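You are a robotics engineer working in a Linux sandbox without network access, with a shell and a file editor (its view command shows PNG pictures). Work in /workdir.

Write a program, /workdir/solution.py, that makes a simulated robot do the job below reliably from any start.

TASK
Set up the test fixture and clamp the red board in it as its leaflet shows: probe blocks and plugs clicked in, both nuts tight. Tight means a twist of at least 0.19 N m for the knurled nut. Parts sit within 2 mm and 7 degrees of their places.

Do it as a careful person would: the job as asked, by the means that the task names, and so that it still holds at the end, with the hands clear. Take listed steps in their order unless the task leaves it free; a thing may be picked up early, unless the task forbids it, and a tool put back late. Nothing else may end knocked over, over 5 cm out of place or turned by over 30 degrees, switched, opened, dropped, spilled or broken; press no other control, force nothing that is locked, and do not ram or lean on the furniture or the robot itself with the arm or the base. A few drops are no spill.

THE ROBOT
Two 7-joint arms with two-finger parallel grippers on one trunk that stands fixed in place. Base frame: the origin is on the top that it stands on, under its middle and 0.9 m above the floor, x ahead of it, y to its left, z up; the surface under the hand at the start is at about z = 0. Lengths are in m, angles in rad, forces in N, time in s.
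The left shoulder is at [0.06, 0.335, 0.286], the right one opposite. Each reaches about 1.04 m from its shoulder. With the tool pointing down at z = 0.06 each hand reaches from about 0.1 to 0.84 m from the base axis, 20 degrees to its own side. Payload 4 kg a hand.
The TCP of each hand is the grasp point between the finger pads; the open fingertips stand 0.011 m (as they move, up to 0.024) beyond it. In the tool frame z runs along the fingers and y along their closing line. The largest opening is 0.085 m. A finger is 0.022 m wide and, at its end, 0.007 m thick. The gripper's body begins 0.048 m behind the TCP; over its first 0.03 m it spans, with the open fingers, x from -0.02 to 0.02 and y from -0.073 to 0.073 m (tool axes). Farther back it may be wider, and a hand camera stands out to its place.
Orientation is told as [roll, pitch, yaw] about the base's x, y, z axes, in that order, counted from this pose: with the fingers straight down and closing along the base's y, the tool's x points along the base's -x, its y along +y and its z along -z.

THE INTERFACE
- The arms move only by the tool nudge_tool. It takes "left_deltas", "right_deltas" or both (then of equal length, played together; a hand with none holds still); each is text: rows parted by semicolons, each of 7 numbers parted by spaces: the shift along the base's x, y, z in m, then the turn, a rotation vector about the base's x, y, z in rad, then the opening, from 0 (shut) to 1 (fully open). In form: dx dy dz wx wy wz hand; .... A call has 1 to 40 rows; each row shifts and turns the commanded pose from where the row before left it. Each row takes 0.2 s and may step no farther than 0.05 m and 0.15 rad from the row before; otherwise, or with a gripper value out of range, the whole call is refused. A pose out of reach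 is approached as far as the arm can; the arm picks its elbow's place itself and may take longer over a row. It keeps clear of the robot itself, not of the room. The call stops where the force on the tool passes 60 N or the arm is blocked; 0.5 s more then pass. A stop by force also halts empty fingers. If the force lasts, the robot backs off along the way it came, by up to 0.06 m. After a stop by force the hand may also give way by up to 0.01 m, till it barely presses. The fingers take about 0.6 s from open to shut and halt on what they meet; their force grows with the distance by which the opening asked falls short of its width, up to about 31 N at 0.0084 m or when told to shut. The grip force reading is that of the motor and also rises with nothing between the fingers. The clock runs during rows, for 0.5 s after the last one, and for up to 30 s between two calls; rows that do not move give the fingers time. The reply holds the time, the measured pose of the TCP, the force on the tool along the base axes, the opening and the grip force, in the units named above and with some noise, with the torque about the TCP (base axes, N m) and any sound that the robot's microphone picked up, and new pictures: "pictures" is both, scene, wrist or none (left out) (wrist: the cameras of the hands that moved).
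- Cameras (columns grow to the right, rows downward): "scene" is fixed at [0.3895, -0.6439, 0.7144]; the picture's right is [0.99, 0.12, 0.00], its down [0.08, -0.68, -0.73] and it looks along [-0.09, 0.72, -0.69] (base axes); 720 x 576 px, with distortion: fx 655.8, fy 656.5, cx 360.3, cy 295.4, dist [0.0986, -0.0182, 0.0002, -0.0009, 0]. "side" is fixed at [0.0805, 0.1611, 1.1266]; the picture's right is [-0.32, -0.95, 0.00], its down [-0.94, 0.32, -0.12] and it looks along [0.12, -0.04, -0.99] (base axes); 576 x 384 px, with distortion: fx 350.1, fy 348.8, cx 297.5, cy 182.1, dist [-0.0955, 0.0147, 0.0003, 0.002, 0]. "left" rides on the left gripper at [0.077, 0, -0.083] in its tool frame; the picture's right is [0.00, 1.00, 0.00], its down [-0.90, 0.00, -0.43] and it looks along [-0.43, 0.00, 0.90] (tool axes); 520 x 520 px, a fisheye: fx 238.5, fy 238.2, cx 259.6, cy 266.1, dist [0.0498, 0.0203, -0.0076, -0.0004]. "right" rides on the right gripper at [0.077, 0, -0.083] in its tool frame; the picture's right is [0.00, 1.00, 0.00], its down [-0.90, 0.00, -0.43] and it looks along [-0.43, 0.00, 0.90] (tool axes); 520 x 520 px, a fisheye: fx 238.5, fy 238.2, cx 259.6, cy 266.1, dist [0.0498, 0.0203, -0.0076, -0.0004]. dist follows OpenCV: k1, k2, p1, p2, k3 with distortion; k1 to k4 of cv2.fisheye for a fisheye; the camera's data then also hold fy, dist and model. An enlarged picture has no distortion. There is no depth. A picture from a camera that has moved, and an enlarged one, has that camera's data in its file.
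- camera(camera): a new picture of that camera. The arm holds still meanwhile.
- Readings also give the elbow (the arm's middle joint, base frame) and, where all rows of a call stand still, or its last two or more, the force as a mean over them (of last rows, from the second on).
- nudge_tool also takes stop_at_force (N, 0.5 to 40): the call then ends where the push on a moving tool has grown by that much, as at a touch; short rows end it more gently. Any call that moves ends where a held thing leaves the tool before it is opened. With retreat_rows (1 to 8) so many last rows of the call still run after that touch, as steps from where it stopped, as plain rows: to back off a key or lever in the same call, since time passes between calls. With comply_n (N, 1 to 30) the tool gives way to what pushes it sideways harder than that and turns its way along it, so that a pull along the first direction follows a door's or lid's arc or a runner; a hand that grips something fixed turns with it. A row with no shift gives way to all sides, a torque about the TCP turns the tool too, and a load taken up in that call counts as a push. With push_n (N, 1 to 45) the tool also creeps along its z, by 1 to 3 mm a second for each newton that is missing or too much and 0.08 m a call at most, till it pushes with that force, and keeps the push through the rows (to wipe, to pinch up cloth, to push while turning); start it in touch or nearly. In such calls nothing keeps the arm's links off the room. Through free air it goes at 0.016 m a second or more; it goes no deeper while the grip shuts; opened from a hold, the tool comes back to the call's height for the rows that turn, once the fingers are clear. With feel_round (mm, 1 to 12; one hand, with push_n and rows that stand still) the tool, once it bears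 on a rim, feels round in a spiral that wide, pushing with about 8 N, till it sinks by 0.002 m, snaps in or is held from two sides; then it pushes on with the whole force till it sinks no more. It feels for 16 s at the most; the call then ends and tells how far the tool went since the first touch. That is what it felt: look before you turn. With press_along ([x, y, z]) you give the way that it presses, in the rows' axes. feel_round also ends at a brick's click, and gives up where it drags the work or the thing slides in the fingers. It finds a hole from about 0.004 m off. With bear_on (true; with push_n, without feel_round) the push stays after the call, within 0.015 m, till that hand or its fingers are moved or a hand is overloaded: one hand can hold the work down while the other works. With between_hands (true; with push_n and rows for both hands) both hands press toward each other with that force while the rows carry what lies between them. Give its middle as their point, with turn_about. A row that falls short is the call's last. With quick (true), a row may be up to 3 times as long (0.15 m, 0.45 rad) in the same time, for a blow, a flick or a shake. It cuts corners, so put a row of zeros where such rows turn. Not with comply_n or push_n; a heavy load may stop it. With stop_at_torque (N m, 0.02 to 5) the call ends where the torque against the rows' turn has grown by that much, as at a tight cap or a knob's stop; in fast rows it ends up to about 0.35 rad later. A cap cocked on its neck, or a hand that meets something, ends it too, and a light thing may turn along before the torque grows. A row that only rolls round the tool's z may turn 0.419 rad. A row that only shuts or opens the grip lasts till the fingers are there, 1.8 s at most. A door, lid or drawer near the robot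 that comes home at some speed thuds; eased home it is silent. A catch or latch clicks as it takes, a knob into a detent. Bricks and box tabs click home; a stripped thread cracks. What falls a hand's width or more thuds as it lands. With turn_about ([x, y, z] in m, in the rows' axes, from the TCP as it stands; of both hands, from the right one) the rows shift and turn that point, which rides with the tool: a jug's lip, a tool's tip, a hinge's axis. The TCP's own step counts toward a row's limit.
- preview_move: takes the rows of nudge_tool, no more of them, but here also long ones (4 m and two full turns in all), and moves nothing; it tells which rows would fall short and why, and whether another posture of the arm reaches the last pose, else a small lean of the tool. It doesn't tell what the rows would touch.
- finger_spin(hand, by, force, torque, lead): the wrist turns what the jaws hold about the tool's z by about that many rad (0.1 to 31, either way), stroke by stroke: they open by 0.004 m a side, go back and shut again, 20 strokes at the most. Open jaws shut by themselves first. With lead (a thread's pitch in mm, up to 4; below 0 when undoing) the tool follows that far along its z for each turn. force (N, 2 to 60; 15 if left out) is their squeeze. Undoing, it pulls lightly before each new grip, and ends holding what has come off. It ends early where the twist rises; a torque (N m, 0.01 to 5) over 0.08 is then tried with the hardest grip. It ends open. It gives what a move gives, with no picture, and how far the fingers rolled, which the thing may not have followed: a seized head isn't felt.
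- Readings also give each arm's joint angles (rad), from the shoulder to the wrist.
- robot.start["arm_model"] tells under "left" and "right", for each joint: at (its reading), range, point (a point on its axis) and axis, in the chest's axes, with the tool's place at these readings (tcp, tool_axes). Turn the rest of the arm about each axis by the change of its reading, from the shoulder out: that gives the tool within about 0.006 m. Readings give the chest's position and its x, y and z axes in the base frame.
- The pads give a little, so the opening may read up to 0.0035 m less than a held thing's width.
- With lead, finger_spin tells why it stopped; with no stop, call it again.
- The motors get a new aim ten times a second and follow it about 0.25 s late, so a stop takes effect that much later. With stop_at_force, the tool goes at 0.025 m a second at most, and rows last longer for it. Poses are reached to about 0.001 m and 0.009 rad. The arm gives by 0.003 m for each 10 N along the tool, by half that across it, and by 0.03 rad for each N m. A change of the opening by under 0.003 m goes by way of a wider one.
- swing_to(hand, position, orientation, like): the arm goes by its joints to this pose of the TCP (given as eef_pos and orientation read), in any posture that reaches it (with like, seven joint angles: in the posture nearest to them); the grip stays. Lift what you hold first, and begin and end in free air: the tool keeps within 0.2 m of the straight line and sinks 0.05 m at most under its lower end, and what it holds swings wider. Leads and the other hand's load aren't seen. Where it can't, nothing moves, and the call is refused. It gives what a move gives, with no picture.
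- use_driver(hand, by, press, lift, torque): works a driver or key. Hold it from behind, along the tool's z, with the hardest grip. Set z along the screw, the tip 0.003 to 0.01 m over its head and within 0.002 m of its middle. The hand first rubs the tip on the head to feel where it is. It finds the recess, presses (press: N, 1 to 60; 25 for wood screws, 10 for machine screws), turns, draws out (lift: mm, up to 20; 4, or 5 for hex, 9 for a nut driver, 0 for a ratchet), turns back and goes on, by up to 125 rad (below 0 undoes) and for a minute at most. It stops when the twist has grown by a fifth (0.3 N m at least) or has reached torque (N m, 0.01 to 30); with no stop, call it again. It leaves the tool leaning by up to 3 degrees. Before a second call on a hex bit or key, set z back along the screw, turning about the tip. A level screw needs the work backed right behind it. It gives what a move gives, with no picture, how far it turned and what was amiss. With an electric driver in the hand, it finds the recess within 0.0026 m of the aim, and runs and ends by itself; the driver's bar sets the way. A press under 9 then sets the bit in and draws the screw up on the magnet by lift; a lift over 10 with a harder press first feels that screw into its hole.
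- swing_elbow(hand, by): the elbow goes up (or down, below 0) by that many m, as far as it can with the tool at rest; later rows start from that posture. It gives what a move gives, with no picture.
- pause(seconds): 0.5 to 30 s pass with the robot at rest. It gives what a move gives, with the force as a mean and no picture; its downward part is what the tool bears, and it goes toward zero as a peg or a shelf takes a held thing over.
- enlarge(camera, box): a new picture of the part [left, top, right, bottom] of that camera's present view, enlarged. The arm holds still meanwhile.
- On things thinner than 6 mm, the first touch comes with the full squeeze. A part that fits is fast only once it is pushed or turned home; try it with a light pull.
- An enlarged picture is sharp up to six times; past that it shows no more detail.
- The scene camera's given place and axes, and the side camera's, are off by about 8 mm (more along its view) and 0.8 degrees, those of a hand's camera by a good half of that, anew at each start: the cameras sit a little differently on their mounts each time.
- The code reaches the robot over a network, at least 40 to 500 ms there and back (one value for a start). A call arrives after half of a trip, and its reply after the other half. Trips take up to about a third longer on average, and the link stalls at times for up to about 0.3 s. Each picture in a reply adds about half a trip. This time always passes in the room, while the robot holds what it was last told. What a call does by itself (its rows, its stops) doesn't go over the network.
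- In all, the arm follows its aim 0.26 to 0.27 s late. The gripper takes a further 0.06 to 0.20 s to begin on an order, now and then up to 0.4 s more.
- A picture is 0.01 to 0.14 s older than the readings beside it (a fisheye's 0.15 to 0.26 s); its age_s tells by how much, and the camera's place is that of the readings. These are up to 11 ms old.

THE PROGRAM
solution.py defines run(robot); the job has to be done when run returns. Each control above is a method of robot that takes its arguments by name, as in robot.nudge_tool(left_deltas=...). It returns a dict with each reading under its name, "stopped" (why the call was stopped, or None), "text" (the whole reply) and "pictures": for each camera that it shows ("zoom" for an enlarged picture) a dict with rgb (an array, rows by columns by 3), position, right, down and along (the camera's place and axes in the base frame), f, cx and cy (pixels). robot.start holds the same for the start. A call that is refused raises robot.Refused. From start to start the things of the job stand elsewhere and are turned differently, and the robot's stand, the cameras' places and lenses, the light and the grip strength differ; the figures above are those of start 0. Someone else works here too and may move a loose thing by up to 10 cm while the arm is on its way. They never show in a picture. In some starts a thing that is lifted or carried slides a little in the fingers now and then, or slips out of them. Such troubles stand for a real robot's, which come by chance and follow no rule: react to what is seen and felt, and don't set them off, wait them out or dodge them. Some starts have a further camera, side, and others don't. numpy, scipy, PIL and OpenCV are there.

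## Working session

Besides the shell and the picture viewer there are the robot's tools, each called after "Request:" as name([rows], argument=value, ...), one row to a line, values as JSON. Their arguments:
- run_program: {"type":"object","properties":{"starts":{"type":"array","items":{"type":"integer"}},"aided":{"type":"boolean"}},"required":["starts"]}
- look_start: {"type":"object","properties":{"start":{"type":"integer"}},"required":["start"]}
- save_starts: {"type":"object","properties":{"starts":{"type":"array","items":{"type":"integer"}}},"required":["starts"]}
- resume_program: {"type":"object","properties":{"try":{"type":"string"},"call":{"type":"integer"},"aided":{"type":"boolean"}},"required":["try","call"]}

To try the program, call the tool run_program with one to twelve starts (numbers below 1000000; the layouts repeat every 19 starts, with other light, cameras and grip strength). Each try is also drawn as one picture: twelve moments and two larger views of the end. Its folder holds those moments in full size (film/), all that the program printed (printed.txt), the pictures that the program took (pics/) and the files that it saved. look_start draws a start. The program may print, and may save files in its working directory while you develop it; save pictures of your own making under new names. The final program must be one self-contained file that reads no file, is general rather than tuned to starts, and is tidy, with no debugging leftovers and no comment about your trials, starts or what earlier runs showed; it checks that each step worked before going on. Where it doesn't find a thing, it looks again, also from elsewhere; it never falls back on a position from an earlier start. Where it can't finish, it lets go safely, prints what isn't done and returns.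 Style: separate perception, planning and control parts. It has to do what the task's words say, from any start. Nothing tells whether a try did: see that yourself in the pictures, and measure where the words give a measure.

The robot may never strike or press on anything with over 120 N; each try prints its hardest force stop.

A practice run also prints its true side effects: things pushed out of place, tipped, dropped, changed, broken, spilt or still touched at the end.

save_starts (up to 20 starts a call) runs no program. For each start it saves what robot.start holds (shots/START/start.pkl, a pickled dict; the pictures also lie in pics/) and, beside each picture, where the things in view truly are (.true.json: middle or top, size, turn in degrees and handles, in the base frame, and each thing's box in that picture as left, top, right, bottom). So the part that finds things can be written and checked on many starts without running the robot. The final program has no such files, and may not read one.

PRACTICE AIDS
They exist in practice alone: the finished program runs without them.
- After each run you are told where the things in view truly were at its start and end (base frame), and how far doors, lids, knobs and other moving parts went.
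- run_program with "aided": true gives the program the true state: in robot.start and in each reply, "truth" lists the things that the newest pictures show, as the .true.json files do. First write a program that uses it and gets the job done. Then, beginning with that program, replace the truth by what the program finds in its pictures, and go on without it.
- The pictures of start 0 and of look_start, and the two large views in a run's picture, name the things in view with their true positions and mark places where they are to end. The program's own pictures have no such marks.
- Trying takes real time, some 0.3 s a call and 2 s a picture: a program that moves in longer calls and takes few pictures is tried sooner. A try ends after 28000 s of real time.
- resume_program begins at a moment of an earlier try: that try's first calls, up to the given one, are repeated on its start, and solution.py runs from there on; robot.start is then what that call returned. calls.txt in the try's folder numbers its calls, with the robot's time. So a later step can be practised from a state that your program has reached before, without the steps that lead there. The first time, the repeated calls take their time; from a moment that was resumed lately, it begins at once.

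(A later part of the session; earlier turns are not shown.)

```bash
cd /workdir && cat src/g_job.py
```

```text
# ======================================================================================================================
# The job
# ======================================================================================================================

class Job:
    """Surveys the bench and fits the parts in the leaflet's order, checking each step."""

    GOES = 28

    def __init__(self, robot):
        self.hands = [Hand(robot, side) for side in ("left", "right")]
        self.busy, self.eyes = self.hands[1], []
        spotted = spot_fixture([hand.lens for hand in self.hands])
        if spotted.score < SURE:
            spotted = max(spotted, spot_fixture([View(robot.start["pictures"]["scene"])]), key=lambda fit: fit.score)
        self.world = World([hand.arm for hand in self.hands], spotted.pose)

    # ---- moving about

    def other(self, hand):
        return self.hands[hand is self.hands[0]]

    def travel(self, hand, goal):
        """Takes the hand to the goal by a clear route: the other arm makes way or, if it cannot, is gone round."""
        for round_other, clearance in ((False, 0.005), (True, 0)):
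            solids = self.world.solids(hand.arm) + (self.other(hand).solids() if round_other else [])
            way = hand.arm.route(hand.pose, goal, hand.balls(), solids)
            if way is not None and self.make_way(hand, way, 0.04) > clearance:
                break
        else:
            raise Trouble(f"there is no clear route for the {hand.side} hand")
        self.busy = hand
        if not hand.play(way, still=2):
            raise Trouble(f"the {hand.side} hand was stopped on its way")

    def make_way(self, busy, way, margin):
        """Parks the idle arm, unless it keeps the margin from the busy arm's way already.  Returns the clearance."""
        def clearance(solids):
            return min(margin + 0.04, 0.05 * busy.arm.room(way, balls, solids).min())

        idle, balls = self.other(busy), busy.balls()
        balls[:, 4] = 0.05
        present = clearance(idle.solids())
        if present < margin:
            parks, solids = self.world.parks[idle.arm], self.world.solids(idle.arm)
            gains = np.array([clearance(idle.arm.solids(park)) - 0.002 * idle.effort(park) for park in parks]) - present
            gains -= idle.arm.cost(parks, idle.balls(), solids) / 50
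            for k in np.argsort(-gains)[:(gains > 0.005).sum()]:
                route = idle.arm.route(idle.pose, parks[k], idle.balls(), solids + busy.solids())
                if route is not None and idle.play(route):
                    break
        return clearance(idle.solids())

    # ---- looking round

    def scan(self, low, high):
        """Takes the hands high over the bench between two corners.  Yields each lookout's hand, wide view and tiles."""
        places, choices, body = Chart(low, high, 0.035).points().reshape(-1, 3), [], self.world.body()
        for hand in self.hands:
            poses = hand.arm.aloft(np.arange(-1.34, 1.6, 0.22), (0.41, 0.48), (-2.2, -1.5, -0.7, 0.7, 1.5, 2.2))
            free = hand.arm.room(poses, hand_balls(FULL_OPENING), self.world.solids(hand.arm))
            choices += [(hand, pose) for pose in poses[free > 1.5]]
        chosen = choose_lookouts(np.array([pose for _, pose in choices]), places, body, 3, self.eyes)
        while chosen:
            chosen.sort(key=lambda k: choices[k][0].effort(choices[k][1]) + 9 * (choices[k][0] is not self.busy))
            hand, pose = choices[chosen.pop(0)]
            hand.opening = FULL_OPENING
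            self.eyes.append((pose @ CAMERA)[:3, 3])
            try:
                self.travel(hand, pose)
            except Trouble:
                continue
            cover = body + self.other(hand).solids()
            wide = hand.picture(None, cover)
            wide.white = bench_white(wide.rgb)
            yield hand, wide, hand.tiles(places[sight(pose, places, body) > 0], cover)

    def survey(self):
        """Looks over the whole bench: finds the fixture, how the cameras sit, the furnishings and the parts."""
        for _ in range(3):
            world, shots, closeups = self.world, [], ([], [])
            for hand, wide, tiles in self.scan(*world.area):
                shots.append((hand, wide, tiles))
                closeups[self.hands.index(hand)].append(hand.look(around(FIXTURE, world.fixture, 0.02), wide.cover))
            mounts, world.fixture, count = calibrate(closeups, world.fixture)
            if count >= 2:
                break
            self.world = World(world.arms, spot_fixture([wide for _, wide, _ in shots]).pose)
        else:
            raise Trouble("the fixture was not found")
        for hand, mount in zip(self.hands, mounts):
            hand.mount = mount
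        for hand, wide, tiles in shots:
            for view in (wide, *tiles):
                view.pose = view.given @ hand.mount
        world.furnishings = find_furnishings([wide for _, wide, _ in shots], world.middle, world.fixture)
        self.find_parts(shots, *world.area)
        for hand in (self.busy, self.other(self.busy)):
            with contextlib.suppress(Trouble):
                if not self.calibrate(hand):
                    self.find_fixture(hand)
                    self.calibrate(hand)

    def find_parts(self, shots, low, high):
        world, chart = self.world, Chart(low, high, 0.7 * MM)
        views = [overhead(wide, tiles, chart) for _, wide, tiles in shots]
        search = Search(views, chart, world.body() + world.cover() + [(FIXTURE, world.fixture)], world.doubts)
        world.note(search.find(world.lost()))

    def search(self, part):
        """Looks for a lost part: in turn round the place where it was, farther from there, and all over the bench."""
        low, high = self.world.area
        part.searches += 1
        if part.place is not None and part.searches % 3:
            low, high = (np.clip(part.place + a * 0.15 * (part.searches % 3), low, high) for a in SIDES)
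        shots = list(self.scan(low, high))
        if shots:
            self.find_parts(shots, low, high)
        if part.pose is None:
            raise Trouble("it was not found")

    def circle(self, hand, points, distances, cover):
        """Views of the points from these distances, each from another side."""
        hand.opening, views, taken = FULL_OPENING, [], []
        for distance in distances:
            poses, costs = viewpoints(hand.arm, points.mean(0), distance, self.world.solids(hand.arm))
            costs += 0.1 * np.abs(hand.arm.joints(poses)[1][:, 4] - hand.arm.joints(hand.pose[None])[1][0, 4])
            costs -= [min([1.1] + [gap(pose, before)[1] for before in taken]) for pose in poses]
            for k in np.argsort(costs)[:min(4, np.isfinite(costs).sum())]:
                with contextlib.suppress(Trouble):
                    self.travel(hand, poses[k])
                    views.append(hand.look(points, cover))
                    taken.append(hand.pose)
                    break
        if not views:
            raise Trouble(f"the {hand.side} hand cannot get a close look")
        return views

    def calibrate(self, hand):
        """Looks at the bare fixture to learn exactly how the hand's camera sits on its mount.  Tells whether it did."""
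        world = self.world
        views = self.circle(hand, around(FIXTURE, world.fixture, 0.01), (0.33, 0.24, 0.3, 0.24, 0.27), world.known_parts())
        mounts, fixture, count = calibrate([views], world.fixture)
        if count >= 3:
            hand.mount, world.fixture = mounts[0], fixture
        return count >= 3

    def find_fixture(self, hand):
        """Looks down from high up for a fixture that may have been moved."""
        world = self.world
        self.travel(hand, shifted(hand.pose, max(0, 0.22 - hand.pose[2, 3]) * Z))
        pose = sought([hand.picture()], FIXTURE, world.fixture, grid(0.13, 0.006), 0.006, np.arange(-12, 13) * 0.05)
        fit = fit_fixture([hand.look(around(FIXTURE, pose, 0.02), hand.load())], pose, 0.01)
        if fit.score > (LIKELY + SURE) / 2:
            world.fixture = levelled(fit.pose)

    # ---- the steps for one part

    def inspect(self, hand, part, transfer, margin):
        """Views of a part with this margin, from beside and then from above its grip."""
        world, hover = self.world, shifted(transfer.pick, HOVER * Z)
        hand.opening, views = transfer.grip.opening, []
        steps = np.array([0.02 * Z + turn(Z * k * np.pi / 6) @ X * size for size in (0.07, 0.035) for k in range(12)])
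        asides = np.array([shifted(hover, step) for step in steps])
        costs = hand.arm.cost(asides, hand_balls(hand.opening), world.solids(hand.arm))
        costs += (unit(steps) @ hover[:3, 0]).clip(0) - 30 * length_of(steps)
        for pose in [asides[costs.argmin()]] * int(np.isfinite(costs.min())) + [hover]:
            self.travel(hand, pose)
            views.append(hand.look(around(part.kind.shape, part.pose, margin), world.cover(part)))
        return views

    def measure(self, part, views):
        """Notes how a part lies in the views."""
        world, views = self.world, [view.behind(FIXTURE, self.world.fixture) for view in views]
        fit = confirm(views, *part.sort, part.pose)
        for rival in world.rivals(part) if fit.score else []:
            seen = fit_instead(views, *rival.sort, part.kind, fit)
            if seen and seen.score > rival.standard:
                rival.pose, fit.score = seen.pose, 0.0
                break
        if fit.score < 0.36:
            world.doubt(part)
            raise Trouble("it is not where it was")
        part.pose, part.place, part.searches = fit.pose, fit.pose[:3, 3], 0
        sunk = distance_from(world.things(part), apply(fit.pose, part.kind.shape.hull)).min() < -3 * MM
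        unclear = sunk or fit.score < part.standard or tilt(fit.pose) > 0.3
        part.vague = unclear and not lies_flat(part.kind, fit.pose) and not world.in_place(part)

    def reconsider(self, part):
        """Looks closely at a part that seems to lie where it cannot be gripped.  Returns a transfer for it."""
        world, points = self.world, around(part.kind.shape, part.pose, 0.02)
        hand = min(self.hands, key=lambda hand: length_of(hand.arm.shoulder - points[0]))
        self.measure(part, self.circle(hand, points, (0.2, 0.2), world.cover(part)))
        transfer = world.plan(part, hand.arm)
        if transfer is None:
            world.doubt(part)
            raise Trouble("there is no way to grip it")
        return transfer

    def follow_fixture(self, views):
        """Notes where the fixture stands in close views, and tells whether they show it."""
        seen = fit_fixture(views, self.world.fixture, 0.01)
        if seen.score > LIKELY:
            self.world.fixture = levelled(seen.pose)
        return seen.score > LIKELY

    def sits(self, part, views):
        """Whether the views show the part in its seat."""
        world = self.world
        self.follow_fixture([view.behind(part.kind.shape, world.seat(part)) for view in views])
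        fit = fit_seated([view.behind(FIXTURE, world.fixture) for view in views], part.kind, world.seat(part))
        beside, _, angle = part.misfit(inverse(world.fixture) @ fit.pose)
        return fit.score > 0.42 and beside < 1.8 * MM and angle < 0.07

    def take(self, hand, part, grip):
        """Comes down on a part and grips it."""
        pick, hand.clicks = part.pose @ grip.tool, 0
        hand.go(shifted(pick, 0.025 * Z), 0.02)
        if not hand.settle(pick, stop_at_force=6) and gap(hand.pose, pick)[0] > 3 * MM:
            if len(part.failed_grips) % 3 == 0:
                self.world.doubt(part)
            raise Trouble("the fingers met something")
        hand.grip(0)
        if hand.holds(0):
            self.world.doubt(part)
        if not hand.holds(grip.width):
            raise Trouble("the fingers missed it")
        in_hand = shifted(inverse(grip.tool), apply(inverse(hand.pose), pick[:3, 3]) * [1, 0, 1])
        hand.held, hand.gripped = (part.kind.shape, in_hand), grip.width
        part.pose, part.vague, part.fast = None, False, False

    def aim(self, hand, part, goal):
        """The tool's pose in which the held part is at the goal, which is given in the fixture's frame; or None."""
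        world, [(shape, expected)] = self.world, hand.load()
        wide = hand.look(around(shape, world.seat(part), 0.06), world.known_parts() + hand.load())
        if not self.follow_fixture([wide]):
            self.find_fixture(hand)
            return None
        close = hand.look(around(shape, expected, 0.012), world.things())
        held = fit_held(close, part.kind, hand.pose @ hand.held[1], hand.pose)
        if held.score < part.standard:
            raise Trouble("it does not sit between the fingers as it should")
        hand.held = shape, inverse(hand.pose) @ held.pose
        return world.fixture @ goal @ inverse(hand.held[1])

    def drive(self, hand, part, level, feel):
        """Pushes the held part down, feeling round if it does not go straight in, and tells whether it went in.

        The hand is at the level when the part is home.  Only an upright hand pushes harder for a catch to take.
        """
        def height():
            return (hand.pose[2, 3] - level) / MM - kind.thread

        def clicked():
            return kind.clicks and hand.clicks > 0

        kind = part.kind
        hand.press(LIGHT_PUSH)
        if not clicked():
            hand.press(kind.push, feel if height() > 2 else None)
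        sunk = height() < min((kind.entry - kind.thread) / 2, 5)
        if sunk and kind.clicks and not clicked() and hand.pose[2, 2] < -0.98:
            hand.press(1.4 * kind.push)
        return sunk or clicked()

    def insert(self, hand, part, transfer):
        """Carries the held part over its seat and pushes it in.  Returns the hand's level for the part being home."""
        world, short = self.world, transfer.grip.short
        goal, entry = shifted(inverse(world.fixture) @ transfer.goal, short * Z), part.kind.entry * MM - short
        for feel in (3, 4, 5):
            self.travel(hand, shifted(world.fixture @ goal @ inverse(hand.held[1]), (entry + STANDOFF) * Z))
            hand.check_hold()
            home, hand.clicks = self.aim(hand, part, goal), 0
            if home is not None:
                hand.settle(shifted(home, (entry + 3 * MM) * Z), stop_at_force=LIGHT_PUSH)
                hand.check_hold()
                if self.drive(hand, part, home[2, 3], feel):
                    return home[2, 3]
                hand.check_hold()
                hand.go(frame([*hand.pose[:2, 3], home[2, 3] + entry + STANDOFF], hand.pose[:3, :3]), 0.01)
        raise Trouble("it does not go in")

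    def let_go(self, hand, part):
        """Opens the fingers and lifts the hand clear."""
        part.pose, hand.held = hand.pose @ hand.held[1], None
        hand.grip(max(hand.opening, hand.gripped + PLAY_TO_LEAVE))
        hand.go(shifted(hand.pose, 0.04 * Z), 0.02)
        hand.raise_elbow()

    def lay_down(self, hand, part, goal):
        """Carries the held part to a goal on the bench."""
        place = goal @ inverse(hand.held[1])
        self.travel(hand, shifted(place, 0.03 * Z))
        hand.check_hold()
        hand.go(shifted(place, 8 * MM * Z), 0.01, stop_at_force=3)
        hand.press(2)
        self.let_go(hand, part)

    def seat(self, hand, part, transfer, level):
        """Seats the held part and checks it.  A level is given if it stands in its seat already.

        A part that does not click there is drawn out and put in anew, except at its first recheck.
        """
        world, kind = self.world, part.kind
        pushed = level is not None and self.drive(hand, part, level, 2)
        if pushed and part.rechecks == 1:
            hand.clicks = 1
        if not pushed or kind.clicks and hand.clicks < 1:
            level = self.insert(hand, part, transfer)
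        part.fast = hand.tighten(level) if kind.thread else not transfer.grip.short
        self.let_go(hand, part)
        if kind.clicks and hand.clicks < 1:
            part.fast = False
            raise Trouble("its catch does not hold")
        if part.fast:
            view = hand.look(around(kind.shape, world.seat(part), 0.04), world.known_parts(part))
            part.seated = self.sits(part, [view])

    def approach(self, hand, part, transfer):
        """Brings the hand over a part and looks at it closely.  A part that is fast may then prove to be seated."""
        world = self.world
        self.make_way(hand, np.array([transfer.pick, transfer.goal @ transfer.grip.tool]), 0.1)
        at_seat = length_of((part.pose - world.seat(part))[:3, 3]) < 0.015
        views = self.inspect(hand, part, transfer, 0.04 if at_seat else 0.015)
        part.seated = at_seat and self.sits(part, views) and part.fast
        if not part.seated:
            self.measure(part, views)
            beside, above, angle = world.misfit(part)
            part.seated = part.fast and max(beside, above) < 2 * MM and angle < 0.1

    def fit(self, part):
        """One go at a part: it is seated, or laid down for a better grip, or found to lie otherwise than thought."""
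        world = self.world
        if part.pose is None:
            self.search(part)
        transfer = world.plan(part, self.busy.arm) or self.reconsider(part)
        hand, grip = self.hands[world.arms.index(transfer.arm)], transfer.grip
        part.failed_grips.append((hand.arm, transfer.pick))
        self.approach(hand, part, transfer)
        distance, angle = gap(transfer.pick, part.pose @ grip.tool)
        if part.seated or distance > 5 * MM or angle > 0.15 or part.vague and transfer.seating:
            part.failed_grips.pop()
            return
        in_place, above = world.in_place(part), world.misfit(part)[1]
        self.take(hand, part, grip)
        part.failed_grips[-1] = hand.arm, transfer.goal @ grip.tool
        if transfer.seating:
            self.seat(hand, part, transfer, hand.pose[2, 3] - above if in_place else None)
        else:
            self.lay_down(hand, part, transfer.goal)
        part.failed_grips.pop()

    def recover(self, part):
        """After a trouble, lays down what a hand still holds and lifts the hand clear."""
        hand, world = self.busy, self.world
        for goal in world.set_downs(hand.arm, part, hand.pose, hand.held[1], hand.gripped) if hand.carries() else []:
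            if hand.carries():
                with contextlib.suppress(Trouble):
                    self.lay_down(hand, part, goal)
        if hand.carries():
            hand.go(shifted(hand.pose, -hand.pose[2, 3] * Z), 0.01, stop_at_force=3)
            self.let_go(hand, part)
        if hand.held:
            world.lose(part)
            part.place, hand.held = hand.pose[:3, 3], None
        if hand.opening == 0:
            hand.grip(min(hand.width + 0.015, FULL_OPENING))
        if hand.pose[2, 3] < 0.14:
            hand.go(shifted(hand.pose, 0.05 * Z), 0.02)
        hand.raise_elbow()

    def work(self):
        """Fits the parts in their order.  Raises Trouble if one of them cannot be fitted."""
        reasons = {}
        while part := next((part for part in self.world.parts if not part.seated), None):
            if part.goes == self.GOES:
                raise Trouble(f"{part.name}: {reasons.get(part, 'it is not seen in its seat')}")
            part.goes += 1
            try:
                self.fit(part)
            except Trouble as trouble:
                reasons[part] = trouble
                self.recover(part)
            if part.seated:
                self.world.check_catches(sum(hand.catches for hand in self.hands), part)

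    def withdraw(self):
        """Takes both hands up and clear of the work."""
        for hand in self.hands:
            if hand.pose[2, 3] < 0.2:
                with contextlib.suppress(Trouble):
                    self.travel(hand, shifted(hand.pose, (0.24 - hand.pose[2, 3]) * Z))


def run(robot):
    job = Job(robot)
    try:
        job.survey()
        job.work()
    except Trouble as trouble:
        print(f"Stopped ({trouble}).")
    job.withdraw()
    left = [part.name for part in job.world.parts if not part.seated]
    left += ["a catch that was heard to let go"] * job.world.open_catches
    print(f"Not done: {', '.join(left)}." if left else "Done: the board is clamped in the fixture.")
```

```bash
cd /workdir && cat src/a_base.py src/b_things.py
```

```text
"""Set up the bed-of-nails test fixture and clamp the red board in it.

The file has these parts: geometry, the things of the job, perception, planning, control and the job itself.
Lengths are in metres and poses are 4 x 4 matrices in the robot's base frame, unless a comment says otherwise.
"""
import contextlib
import copy
import itertools
import re
from dataclasses import dataclass, field

import cv2
import numpy as np
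from scipy.optimize import least_squares
from scipy.spatial.transform import Rotation

# ======================================================================================================================
# Geometry
# ======================================================================================================================

MM = 0.001
X, Y, Z = np.eye(3)


def dot(a, b):
    return np.einsum("...i,...i->...", a, b)


def length_of(v):
    return np.sqrt(dot(v, v))


def unit(v):
    return v / (length_of(v)[..., None] + 1e-12)


def turn(vector):
    """The rotation matrix of a rotation vector."""
    return cv2.Rodrigues(np.asarray(vector, float))[0]


def turn_vector(rotation):
    return Rotation.from_matrix(rotation).as_rotvec()


def turn_onto(a, b):
    """The smallest rotation that takes the unit vector a to the unit vector b."""
    axis = np.cross(a, b)
    if np.linalg.norm(axis) < 1e-9:
        axis = np.cross(a, X if abs(a[0]) < 0.9 else Y)
    return turn(unit(axis) * np.arccos(np.clip(a @ b, -1, 1)))


def frame(position=(0, 0, 0), rotation=np.eye(3)):
    pose = np.eye(4)
    pose[:3, :3], pose[:3, 3] = rotation, position
    return pose


def inverse(pose):
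    return frame(-pose[:3, :3].T @ pose[:3, 3], pose[:3, :3].T)


def apply(pose, points):
    return np.asarray(points) @ pose[:3, :3].T + pose[:3, 3]


def shifted(pose, step):
    return frame(pose[:3, 3] + step, pose[:3, :3])


def heading(vector):
    return np.arctan2(vector[..., 1], vector[..., 0])


def tilt(pose):
    """The angle between a pose's z axis and the vertical."""
    return np.arccos(np.clip(pose[2, 2], -1, 1))


def levelled(pose):
    """The upright pose on the bench that is nearest to this one."""
    return frame(pose[:3, 3] * [1, 1, 0], turn(heading(pose[:3, 0]) * Z))


def gap(a, b):
    """The distance and the angle between two poses."""
    return np.linalg.norm(a[:3, 3] - b[:3, 3]), np.linalg.norm(turn_vector(a[:3, :3] @ b[:3, :3].T))


class Shape:
    """A rigid body of upright boxes and cylinders with flat marks on it, given in millimetres.

    boxes, panes, fillings: (x, y, foot, top, length, width); panes are see-through, and fillings also have no edges.
    rounds: (x, y, foot, top, radius).  circles: (x, y, z, radius).  oblongs: (x, y, z, length, width).
    pitch: the spacing of points on its edges.
    """

    def __init__(self, boxes=(), rounds=(), panes=(), fillings=(), circles=(), oblongs=(), pitch=1.5):
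        self.boxes, self.panes, self.fillings = (np.reshape(b, (-1, 6)) * MM for b in (boxes, panes, fillings))
        self.rounds = np.reshape(rounds, (-1, 5)) * MM
        self.pitch = pitch * MM
        pieces, hull = [], [self._corners(x, y, top, length, width) for x, y, _, top, length, width in self.fillings]
        for x, y, foot, top, length, width in [*self.boxes, *self.panes]:
            low, high = self._corners(x, y, foot, length, width), self._corners(x, y, top, length, width)
            pieces += self._loop(low) + self._loop(high) + [self._line(a, b) for a, b in zip(low, high)]
            hull += [low, high]
        for x, y, foot, top, radius in self.rounds:
            rims = [self._circle(x, y, z, radius) for z in (foot, top)]
            pieces += rims
            hull += [points for points, _ in rims]
        pieces += [self._circle(*c) for c in np.reshape(circles, (-1, 4)) * MM]
        for oblong in np.reshape(oblongs, (-1, 5)) * MM:
            pieces += self._loop(self._corners(*oblong))
        self.points, self.tangents = (np.vstack(a) for a in zip(*pieces))
        self.hull = np.vstack(hull)
        self.middle = (self.hull.min(0) + self.hull.max(0)) / 2
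        self.reach = np.linalg.norm(self.hull - self.middle, axis=1).max()

    @staticmethod
    def _corners(x, y, z, length, width):
        return np.array([[x + a * length / 2, y + b * width / 2, z] for a, b in ((-1, -1), (1, -1), (1, 1), (-1, 1))])

    def _line(self, a, b):
        n = min(max(round(length_of(b - a) / self.pitch), 1), 24)
        return a + (np.arange(0.5, n) / n)[:, None] * (b - a), np.ones((n, 1)) * unit(b - a)

    def _loop(self, corners):
        return [self._line(a, b) for a, b in zip(corners, np.roll(corners, -1, 0))]

    def _circle(self, x, y, z, radius):
        angles = np.linspace(0, 2 * np.pi, max(12, round(2 * np.pi * radius / self.pitch)), endpoint=False)
        out = np.c_[np.cos(angles), np.sin(angles), 0 * angles]
        return [x, y, z] + radius * out, np.cross(Z, out)

    def edges(self, eye):
        """Points and tangents of the edges and outlines that are in view from the eye (all in the shape's frame)."""
        pieces = [(self.points, self.tangents)]
        for x, y, foot, top, radius in self.rounds:
            to_eye = eye - [x, y, 0]
            spread = np.arccos(min(1, radius / (np.hypot(*to_eye[:2]) + 1e-9)))
            for angle in heading(to_eye) + np.array([-spread, spread]):
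                side = np.array([x + radius * np.cos(angle), y + radius * np.sin(angle), 0])
                pieces.append(self._line(side + foot * Z, side + top * Z))
        points, tangents = (np.vstack(a) for a in zip(*pieces))
        keep = ~self.hides(points, eye) & (np.abs(dot(tangents, unit(eye - points))) < 0.93)
        return points[keep], tangents[keep]

    def hides(self, points, eye, margin=-0.1 * MM):
        """Which points have the shape, grown by the margin, between themselves and the eye."""
        hidden, start = np.zeros(len(points), bool), np.ascontiguousarray(points.T)
        way = eye[:, None] - start + 1e-12
        for x, y, foot, top, length, width in self.boxes:
            low = (np.array([[x - length / 2], [y - width / 2], [foot]]) - margin - start) / way
            high = (np.array([[x + length / 2], [y + width / 2], [top]]) + margin - start) / way
            hidden |= np.minimum(low, high).max(0, initial=0) < np.maximum(low, high).min(0, initial=1)
        for x, y, foot, top, radius in self.rounds:
            low, high = (foot - margin - start[2]) / way[2], (top + margin - start[2]) / way[2]
            first, last = np.maximum(np.minimum(low, high), 0), np.minimum(np.maximum(low, high), 1)
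            u, v = start[0] - x, start[1] - y
            nearest = np.minimum(np.maximum(-(u * way[0] + v * way[1]) / (way[0] ** 2 + way[1] ** 2), first), last)
            hidden |= (first < last) & (np.hypot(u + nearest * way[0], v + nearest * way[1]) < radius + margin)
        return hidden

    def distance(self, points):
        """The signed distance of points (in the shape's frame) from its surface."""
        x, y, z = np.moveaxis(points, -1, 0)
        excesses = [(abs(x - b[0]) - b[4] / 2, abs(y - b[1]) - b[5] / 2, np.maximum(b[2] - z, z - b[3]))
                    for b in [*self.boxes, *self.panes, *self.fillings]]
        excesses += [(np.hypot(x - r[0], y - r[1]) - r[4], np.maximum(r[2] - z, z - r[3])) for r in self.rounds]
        nearest = np.full(x.shape, np.inf)
        for excess in map(np.array, excesses):
            nearest = np.minimum(nearest, np.sqrt((excess.clip(0) ** 2).sum(0)) + excess.max(0).clip(None, 0))
        return nearest

    def resting(self, rotation, x, y, level=0.0):
        """The pose with this rotation in which the middle is over (x, y) and the lowest point is at the level."""
        middle = rotation @ self.middle
        return frame([x - middle[0], y - middle[1], level - (self.hull @ rotation[2]).min()], rotation)


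def distance_from(solids, points):
    """The distance of the points from the nearest of the solids, which are (shape, pose) pairs."""
    return np.min([shape.distance(apply(inverse(pose), points)) for shape, pose in solids], axis=0)


# ======================================================================================================================
# The things of the job and the leaflet's steps (sizes in millimetres)
# ======================================================================================================================

SIDES = (-1, 1)
LEDGE, DECK, STUD_TOP, TRAY = 26, 36, 95, 13

BENCH = Shape(boxes=[(0, 0, -500, 0, 5000, 5000)], pitch=5000)

# The fixture's frame lies on the bench under its middle: x runs to the leaflet's right, y away from the sockets.
FIXTURE = Shape(
    boxes=[(0, 0, 0, 24, 219.5, 169.5), (0, 18, 24, DECK, 214, 116)]
    + [(34 * a, -66.3, 24, 33.4, 33, 13.5) for a in SIDES],
    fillings=[(0, 0, 24, LEDGE, 216, 166)],
    rounds=[(92 * a, 18, DECK, STUD_TOP - 1.5, 3) for a in SIDES],
    circles=[(56 * a, 18 + 32 * b, DECK, r) for a in SIDES for b in SIDES for r in (3, 6.05)],
    oblongs=[(24 * a, 18 + 19 * b, DECK, 24.5, 10.5) for a in SIDES for b in SIDES], pitch=2.5)

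# Colours as (hue in degrees, its tolerance, least and most saturation, least and most brightness), the bench being white.
COLOURS = {"deck": (44, 10, 0.25, 0.5, 0.55, 1.3), "ledge": (212, 15, 0.17, 0.42, 0.25, 0.8),
           "red": (0, 12, 0.25, 1, 0.2, 3), "orange": (22, 9, 0.42, 1, 0.3, 3), "yellow": (44, 12, 0.47, 1, 0.25, 3),
           "blue": (224, 15, 0.38, 1, 0.25, 3), "purple": (265, 20, 0.25, 1, 0.2, 3), "black": (0, 180, 0, 0.3, 0, 0.3),
           "dark": (0, 180, 0, 0.25, 0, 0.5), "pane": (205, 15, 0.04, 0.16, 0.7, 1.2),
           "pale": (0, 180, 0, 0.18, 0.5, 3), "steel": (220, 80, 0.01, 0.18, 0.3, 3), "white": (45, 80, 0.005, 0.18, 0.4, 3)}

# The leaflet's frame lies in the middle of its lower edge, with y running up the sheet.
LEAFLET = Shape(boxes=[(0, 150, -2, 0, 421, 300)], pitch=8,
                oblongs=[(0, 137.5, 0, 402, 263), (0, 138, 0, 402, 88), (0, 181.5, 0, 202, 175)])
LEAFLET_STAND = Shape(boxes=[(0, 150, -250, 0, 430, 300)], pitch=100)
BIN = Shape(panes=[(0, 0, 0, 102, 160, 204)], pitch=8)
SPOOL = Shape(rounds=[(0, 0, 0, 48, 30)], circles=[(0, 0, z, 30.2) for z in (3, 45)], pitch=4)
LARGE_TRAY, SMALL_TRAY = (Shape(boxes=[(0, 0, 0, TRAY, *size)], pitch=6) for size in ((209, 149), (88, 199)))

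# What stands round the work: about where it is sought (m ahead of the robot and left of the fixture), its stance and
# how far from there it may be.
FURNISHINGS = [(LEAFLET, (0.56, 0, 0), turn(-Z * np.pi / 2) @ turn(X * np.pi / 3), 0.2),
               (BIN, (0.38, -0.58, 0), np.eye(3), 0.15), *[(SPOOL, (0.18, -0.56, 0), np.eye(3), 0.15)] * 2,
               (LARGE_TRAY, (0.33, 0.24, 0), np.eye(3), 0.17), (SMALL_TRAY, (0.25, -0.27, 0), np.eye(3), 0.17)]

ON_SIDE = (turn(X * np.pi / 2), turn(Y * np.pi / 2))
ON_HEAD = turn(X * np.pi)


@dataclass(frozen=True, eq=False)
class Kind:
    """A kind of part.  Its frame lies under its middle when it stands as it does in the fixture.

    hold: (foot, top, length, width) of the piece that the fingers take.  floor: how far down they may reach on it.
    yaws: in how many ways it fits its place.  rests: the other ways in which it can lie on the bench.
    entry: its way down from the first touch to its seat.  push: the force that seats it, in N.
    fair: the share of its edges that a close picture has to bear out for a pose to be relied on.
    clicks: it has a catch.  thread: the last part of its way down, for which it has to be screwed.
    """
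    shape: Shape
    hold: tuple
    floor: float
    yaws: int
    rests: tuple
    entry: float
    push: float
    fair: float
    clicks: bool = False
    thread: float = 0

    @property
    def round(self):
        return self.yaws > 2

    @property
    def large(self):
        return self.shape.reach > 0.05

    @property
    def core(self):
        """The middle of the hold."""
        return Z * (self.hold[0] + self.hold[1]) / 2 * MM

    def level(self, pose):
        """The height of the part's lowest point."""
        return apply(pose, self.shape.hull)[:, 2].min()

    def reversed(self, pose):
        """The pose in which the part looks much the same, but lies the other way round."""
        return pose @ frame(self.core, turn(np.pi * (Z if self.large else X))) @ frame(-self.core)


STEM, COLLAR, TIP = (0, 0, 0, 9.3, 2.8), (0, 0, 9.3, 24.6, 5.95), (0, 0, 24.6, 29.5, 1.9)
PIN_TIP = Shape(rounds=[TIP], pitch=0.5)
BLOCK = Kind(Shape(boxes=[(0, 0, 0, 7.6, 24, 10), (0, 0, 7.6, 18.9, 29.7, 15.8)], fillings=[(0, 0, 18.9, 23.2, 22, 8.5)]),
             hold=(7.6, 18.9, 29.7, 15.8), floor=9.5, yaws=2, rests=(*ON_SIDE, ON_HEAD),
             entry=7.6, push=25, fair=0.58, clicks=True)
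PIN = Kind(Shape(rounds=[STEM, COLLAR, TIP], pitch=1),
           hold=(9.3, 24.6, 12, 12), floor=10.8, yaws=24, rests=ON_SIDE[:1], entry=9, push=10, fair=0.53)
POST = Kind(Shape(rounds=[STEM, COLLAR], pitch=1),
            hold=(9.3, 24.6, 12, 12), floor=10.8, yaws=24, rests=(ON_SIDE[0], ON_HEAD), entry=9, push=10, fair=0.5)
BOARD = Kind(Shape(boxes=[(0, 0, 0, 1.6, 128, 80), (0, 0, 1.6, 14.2, 26.4, 20.5), (-8, -32.5, 1.6, 9.5, 44, 6.8)],
                   circles=[(56 * a, 32 * a, 1.6, r) for a in SIDES for r in (2.24, 4.2)],
                   oblongs=[(-37.7, 4, 3, 11, 11), (36, 4, 3, 11, 11)], pitch=2),
             hold=(1.6, 14.2, 26.4, 20.5), floor=4, yaws=1, rests=(), entry=6.4, push=8, fair=0.47)
SLEEVE = Kind(Shape(rounds=[(0, 0, 0, 39.8, 8.9)], circles=[(0, 0, z, 3.45) for z in (0, 39.8)]),
              hold=(14, 39.8, 17.8, 17.8), floor=16, yaws=24, rests=ON_SIDE[:1], entry=STUD_TOP - DECK, push=8, fair=0.58)
PLATE = Kind(Shape(boxes=[(0, 0, 30, 51.7, 48.8, 16.3)], panes=[(0, 0, 22, 30, 214, 84)],
                   rounds=[(40 * a, 22 * b, 0, 22, 4) for a in SIDES for b in SIDES],
                   circles=[(92 * a, 0, z, 3.6) for a in SIDES for z in (22, 30)], pitch=2),
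             hold=(30, 51.7, 48.8, 16.3), floor=33, yaws=2, rests=(), entry=19, push=8, fair=0.38)
NUT = Kind(Shape(rounds=[(0, 0, 0, 4.5, 6.5), (0, 0, 4.5, 15.2, 12.6)], circles=[(0, 0, z, 3.3) for z in (0, 15)]),
           hold=(4.5, 15, 26, 26), floor=4.5, yaws=24, rests=(ON_SIDE[0], ON_HEAD),
           entry=11, push=8, fair=0.56, thread=4.8)
PLUG = Kind(Shape(boxes=[(0, 0, 0, 8.4, 27, 8), (0, 0, 8.4, 30.7, 34.2, 14)]),
            hold=(8.4, 30.7, 34, 14.5), floor=14, yaws=2, rests=(*ON_SIDE, ON_HEAD),
            entry=5.4, push=25, fair=0.45, clicks=True)


@dataclass(eq=False)
class Part:
    """A part and its seat in the fixture's frame.

    pose: where it lies, in the base frame, or None while it is held or lost.  place: where it was last known to be.
    vague: it lies on something else, so askew or so hard to make out that its pose is in doubt.
    fast: it was felt to go home, to click or to be tight.  seated: it was then also seen in its seat.
    rechecks: how often it has been pushed home again in the search for a catch that let go.
    """
    name: str
    kind: Kind
    colour: str
    seat: tuple
    pose: np.ndarray = None
    place: np.ndarray = None
    vague: bool = False
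    fast: bool = False
    seated: bool = False
    goes: int = 0
    searches: int = 0
    rechecks: int = 0
    failed_grips: list = field(default_factory=list)

    @property
    def sort(self):
        return self.kind, self.colour

    @property
    def home(self):
        return frame(np.array(self.seat) * MM)

    @property
    def standard(self):
        """The score asked of a fit of this part.  It is lowered with each go, as the light may be poor."""
        return max(0.27, self.kind.fair - 0.015 * self.goes)

    def misfit(self, pose):
        """How far a pose in the fixture's frame is beside the seat and above it, and by what angle it is off."""
        off, sector = apply(pose, self.kind.core) - apply(self.home, self.kind.core), 2 * np.pi / self.kind.yaws
        yaw = 0 if self.kind.round else (heading(pose[:3, 0]) + sector / 2) % sector - sector / 2
        return length_of(off[:2]), off[2], max(tilt(pose), abs(yaw))


def leaflet_steps():
    """The parts in the leaflet's order."""
    return [Part("red probe block", BLOCK, "red", (-24, 37, 28.4)),
            Part("yellow probe block", BLOCK, "yellow", (24, 37, 28.4)),
            Part("blue probe block", BLOCK, "blue", (-24, -1, 28.4)),
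            Part("orange probe block", BLOCK, "orange", (24, -1, 28.4)),
            Part("front locating pin", PIN, "steel", (-56, -14, 27)),
            Part("back locating pin", PIN, "steel", (56, 50, 27)),
            Part("back support post", POST, "white", (-56, 50, 27)),
            Part("front support post", POST, "white", (56, -14, 27)),
            Part("red board", BOARD, "red", (0, 18, 52.1)),
            Part("left stop sleeve", SLEEVE, "black", (-92, 18, DECK)),
            Part("right stop sleeve", SLEEVE, "black", (92, 18, DECK)),
            Part("pressure plate", PLATE, "dark", (0, 18, 54)),
            Part("left knurled nut", NUT, "yellow", (-92, 18, 84)),
            Part("right knurled nut", NUT, "yellow", (92, 18, 84)),
            Part("purple plug", PLUG, "purple", (-34, -66.3, 28)),
            Part("white plug", PLUG, "white", (34, -66.3, 28))]
```

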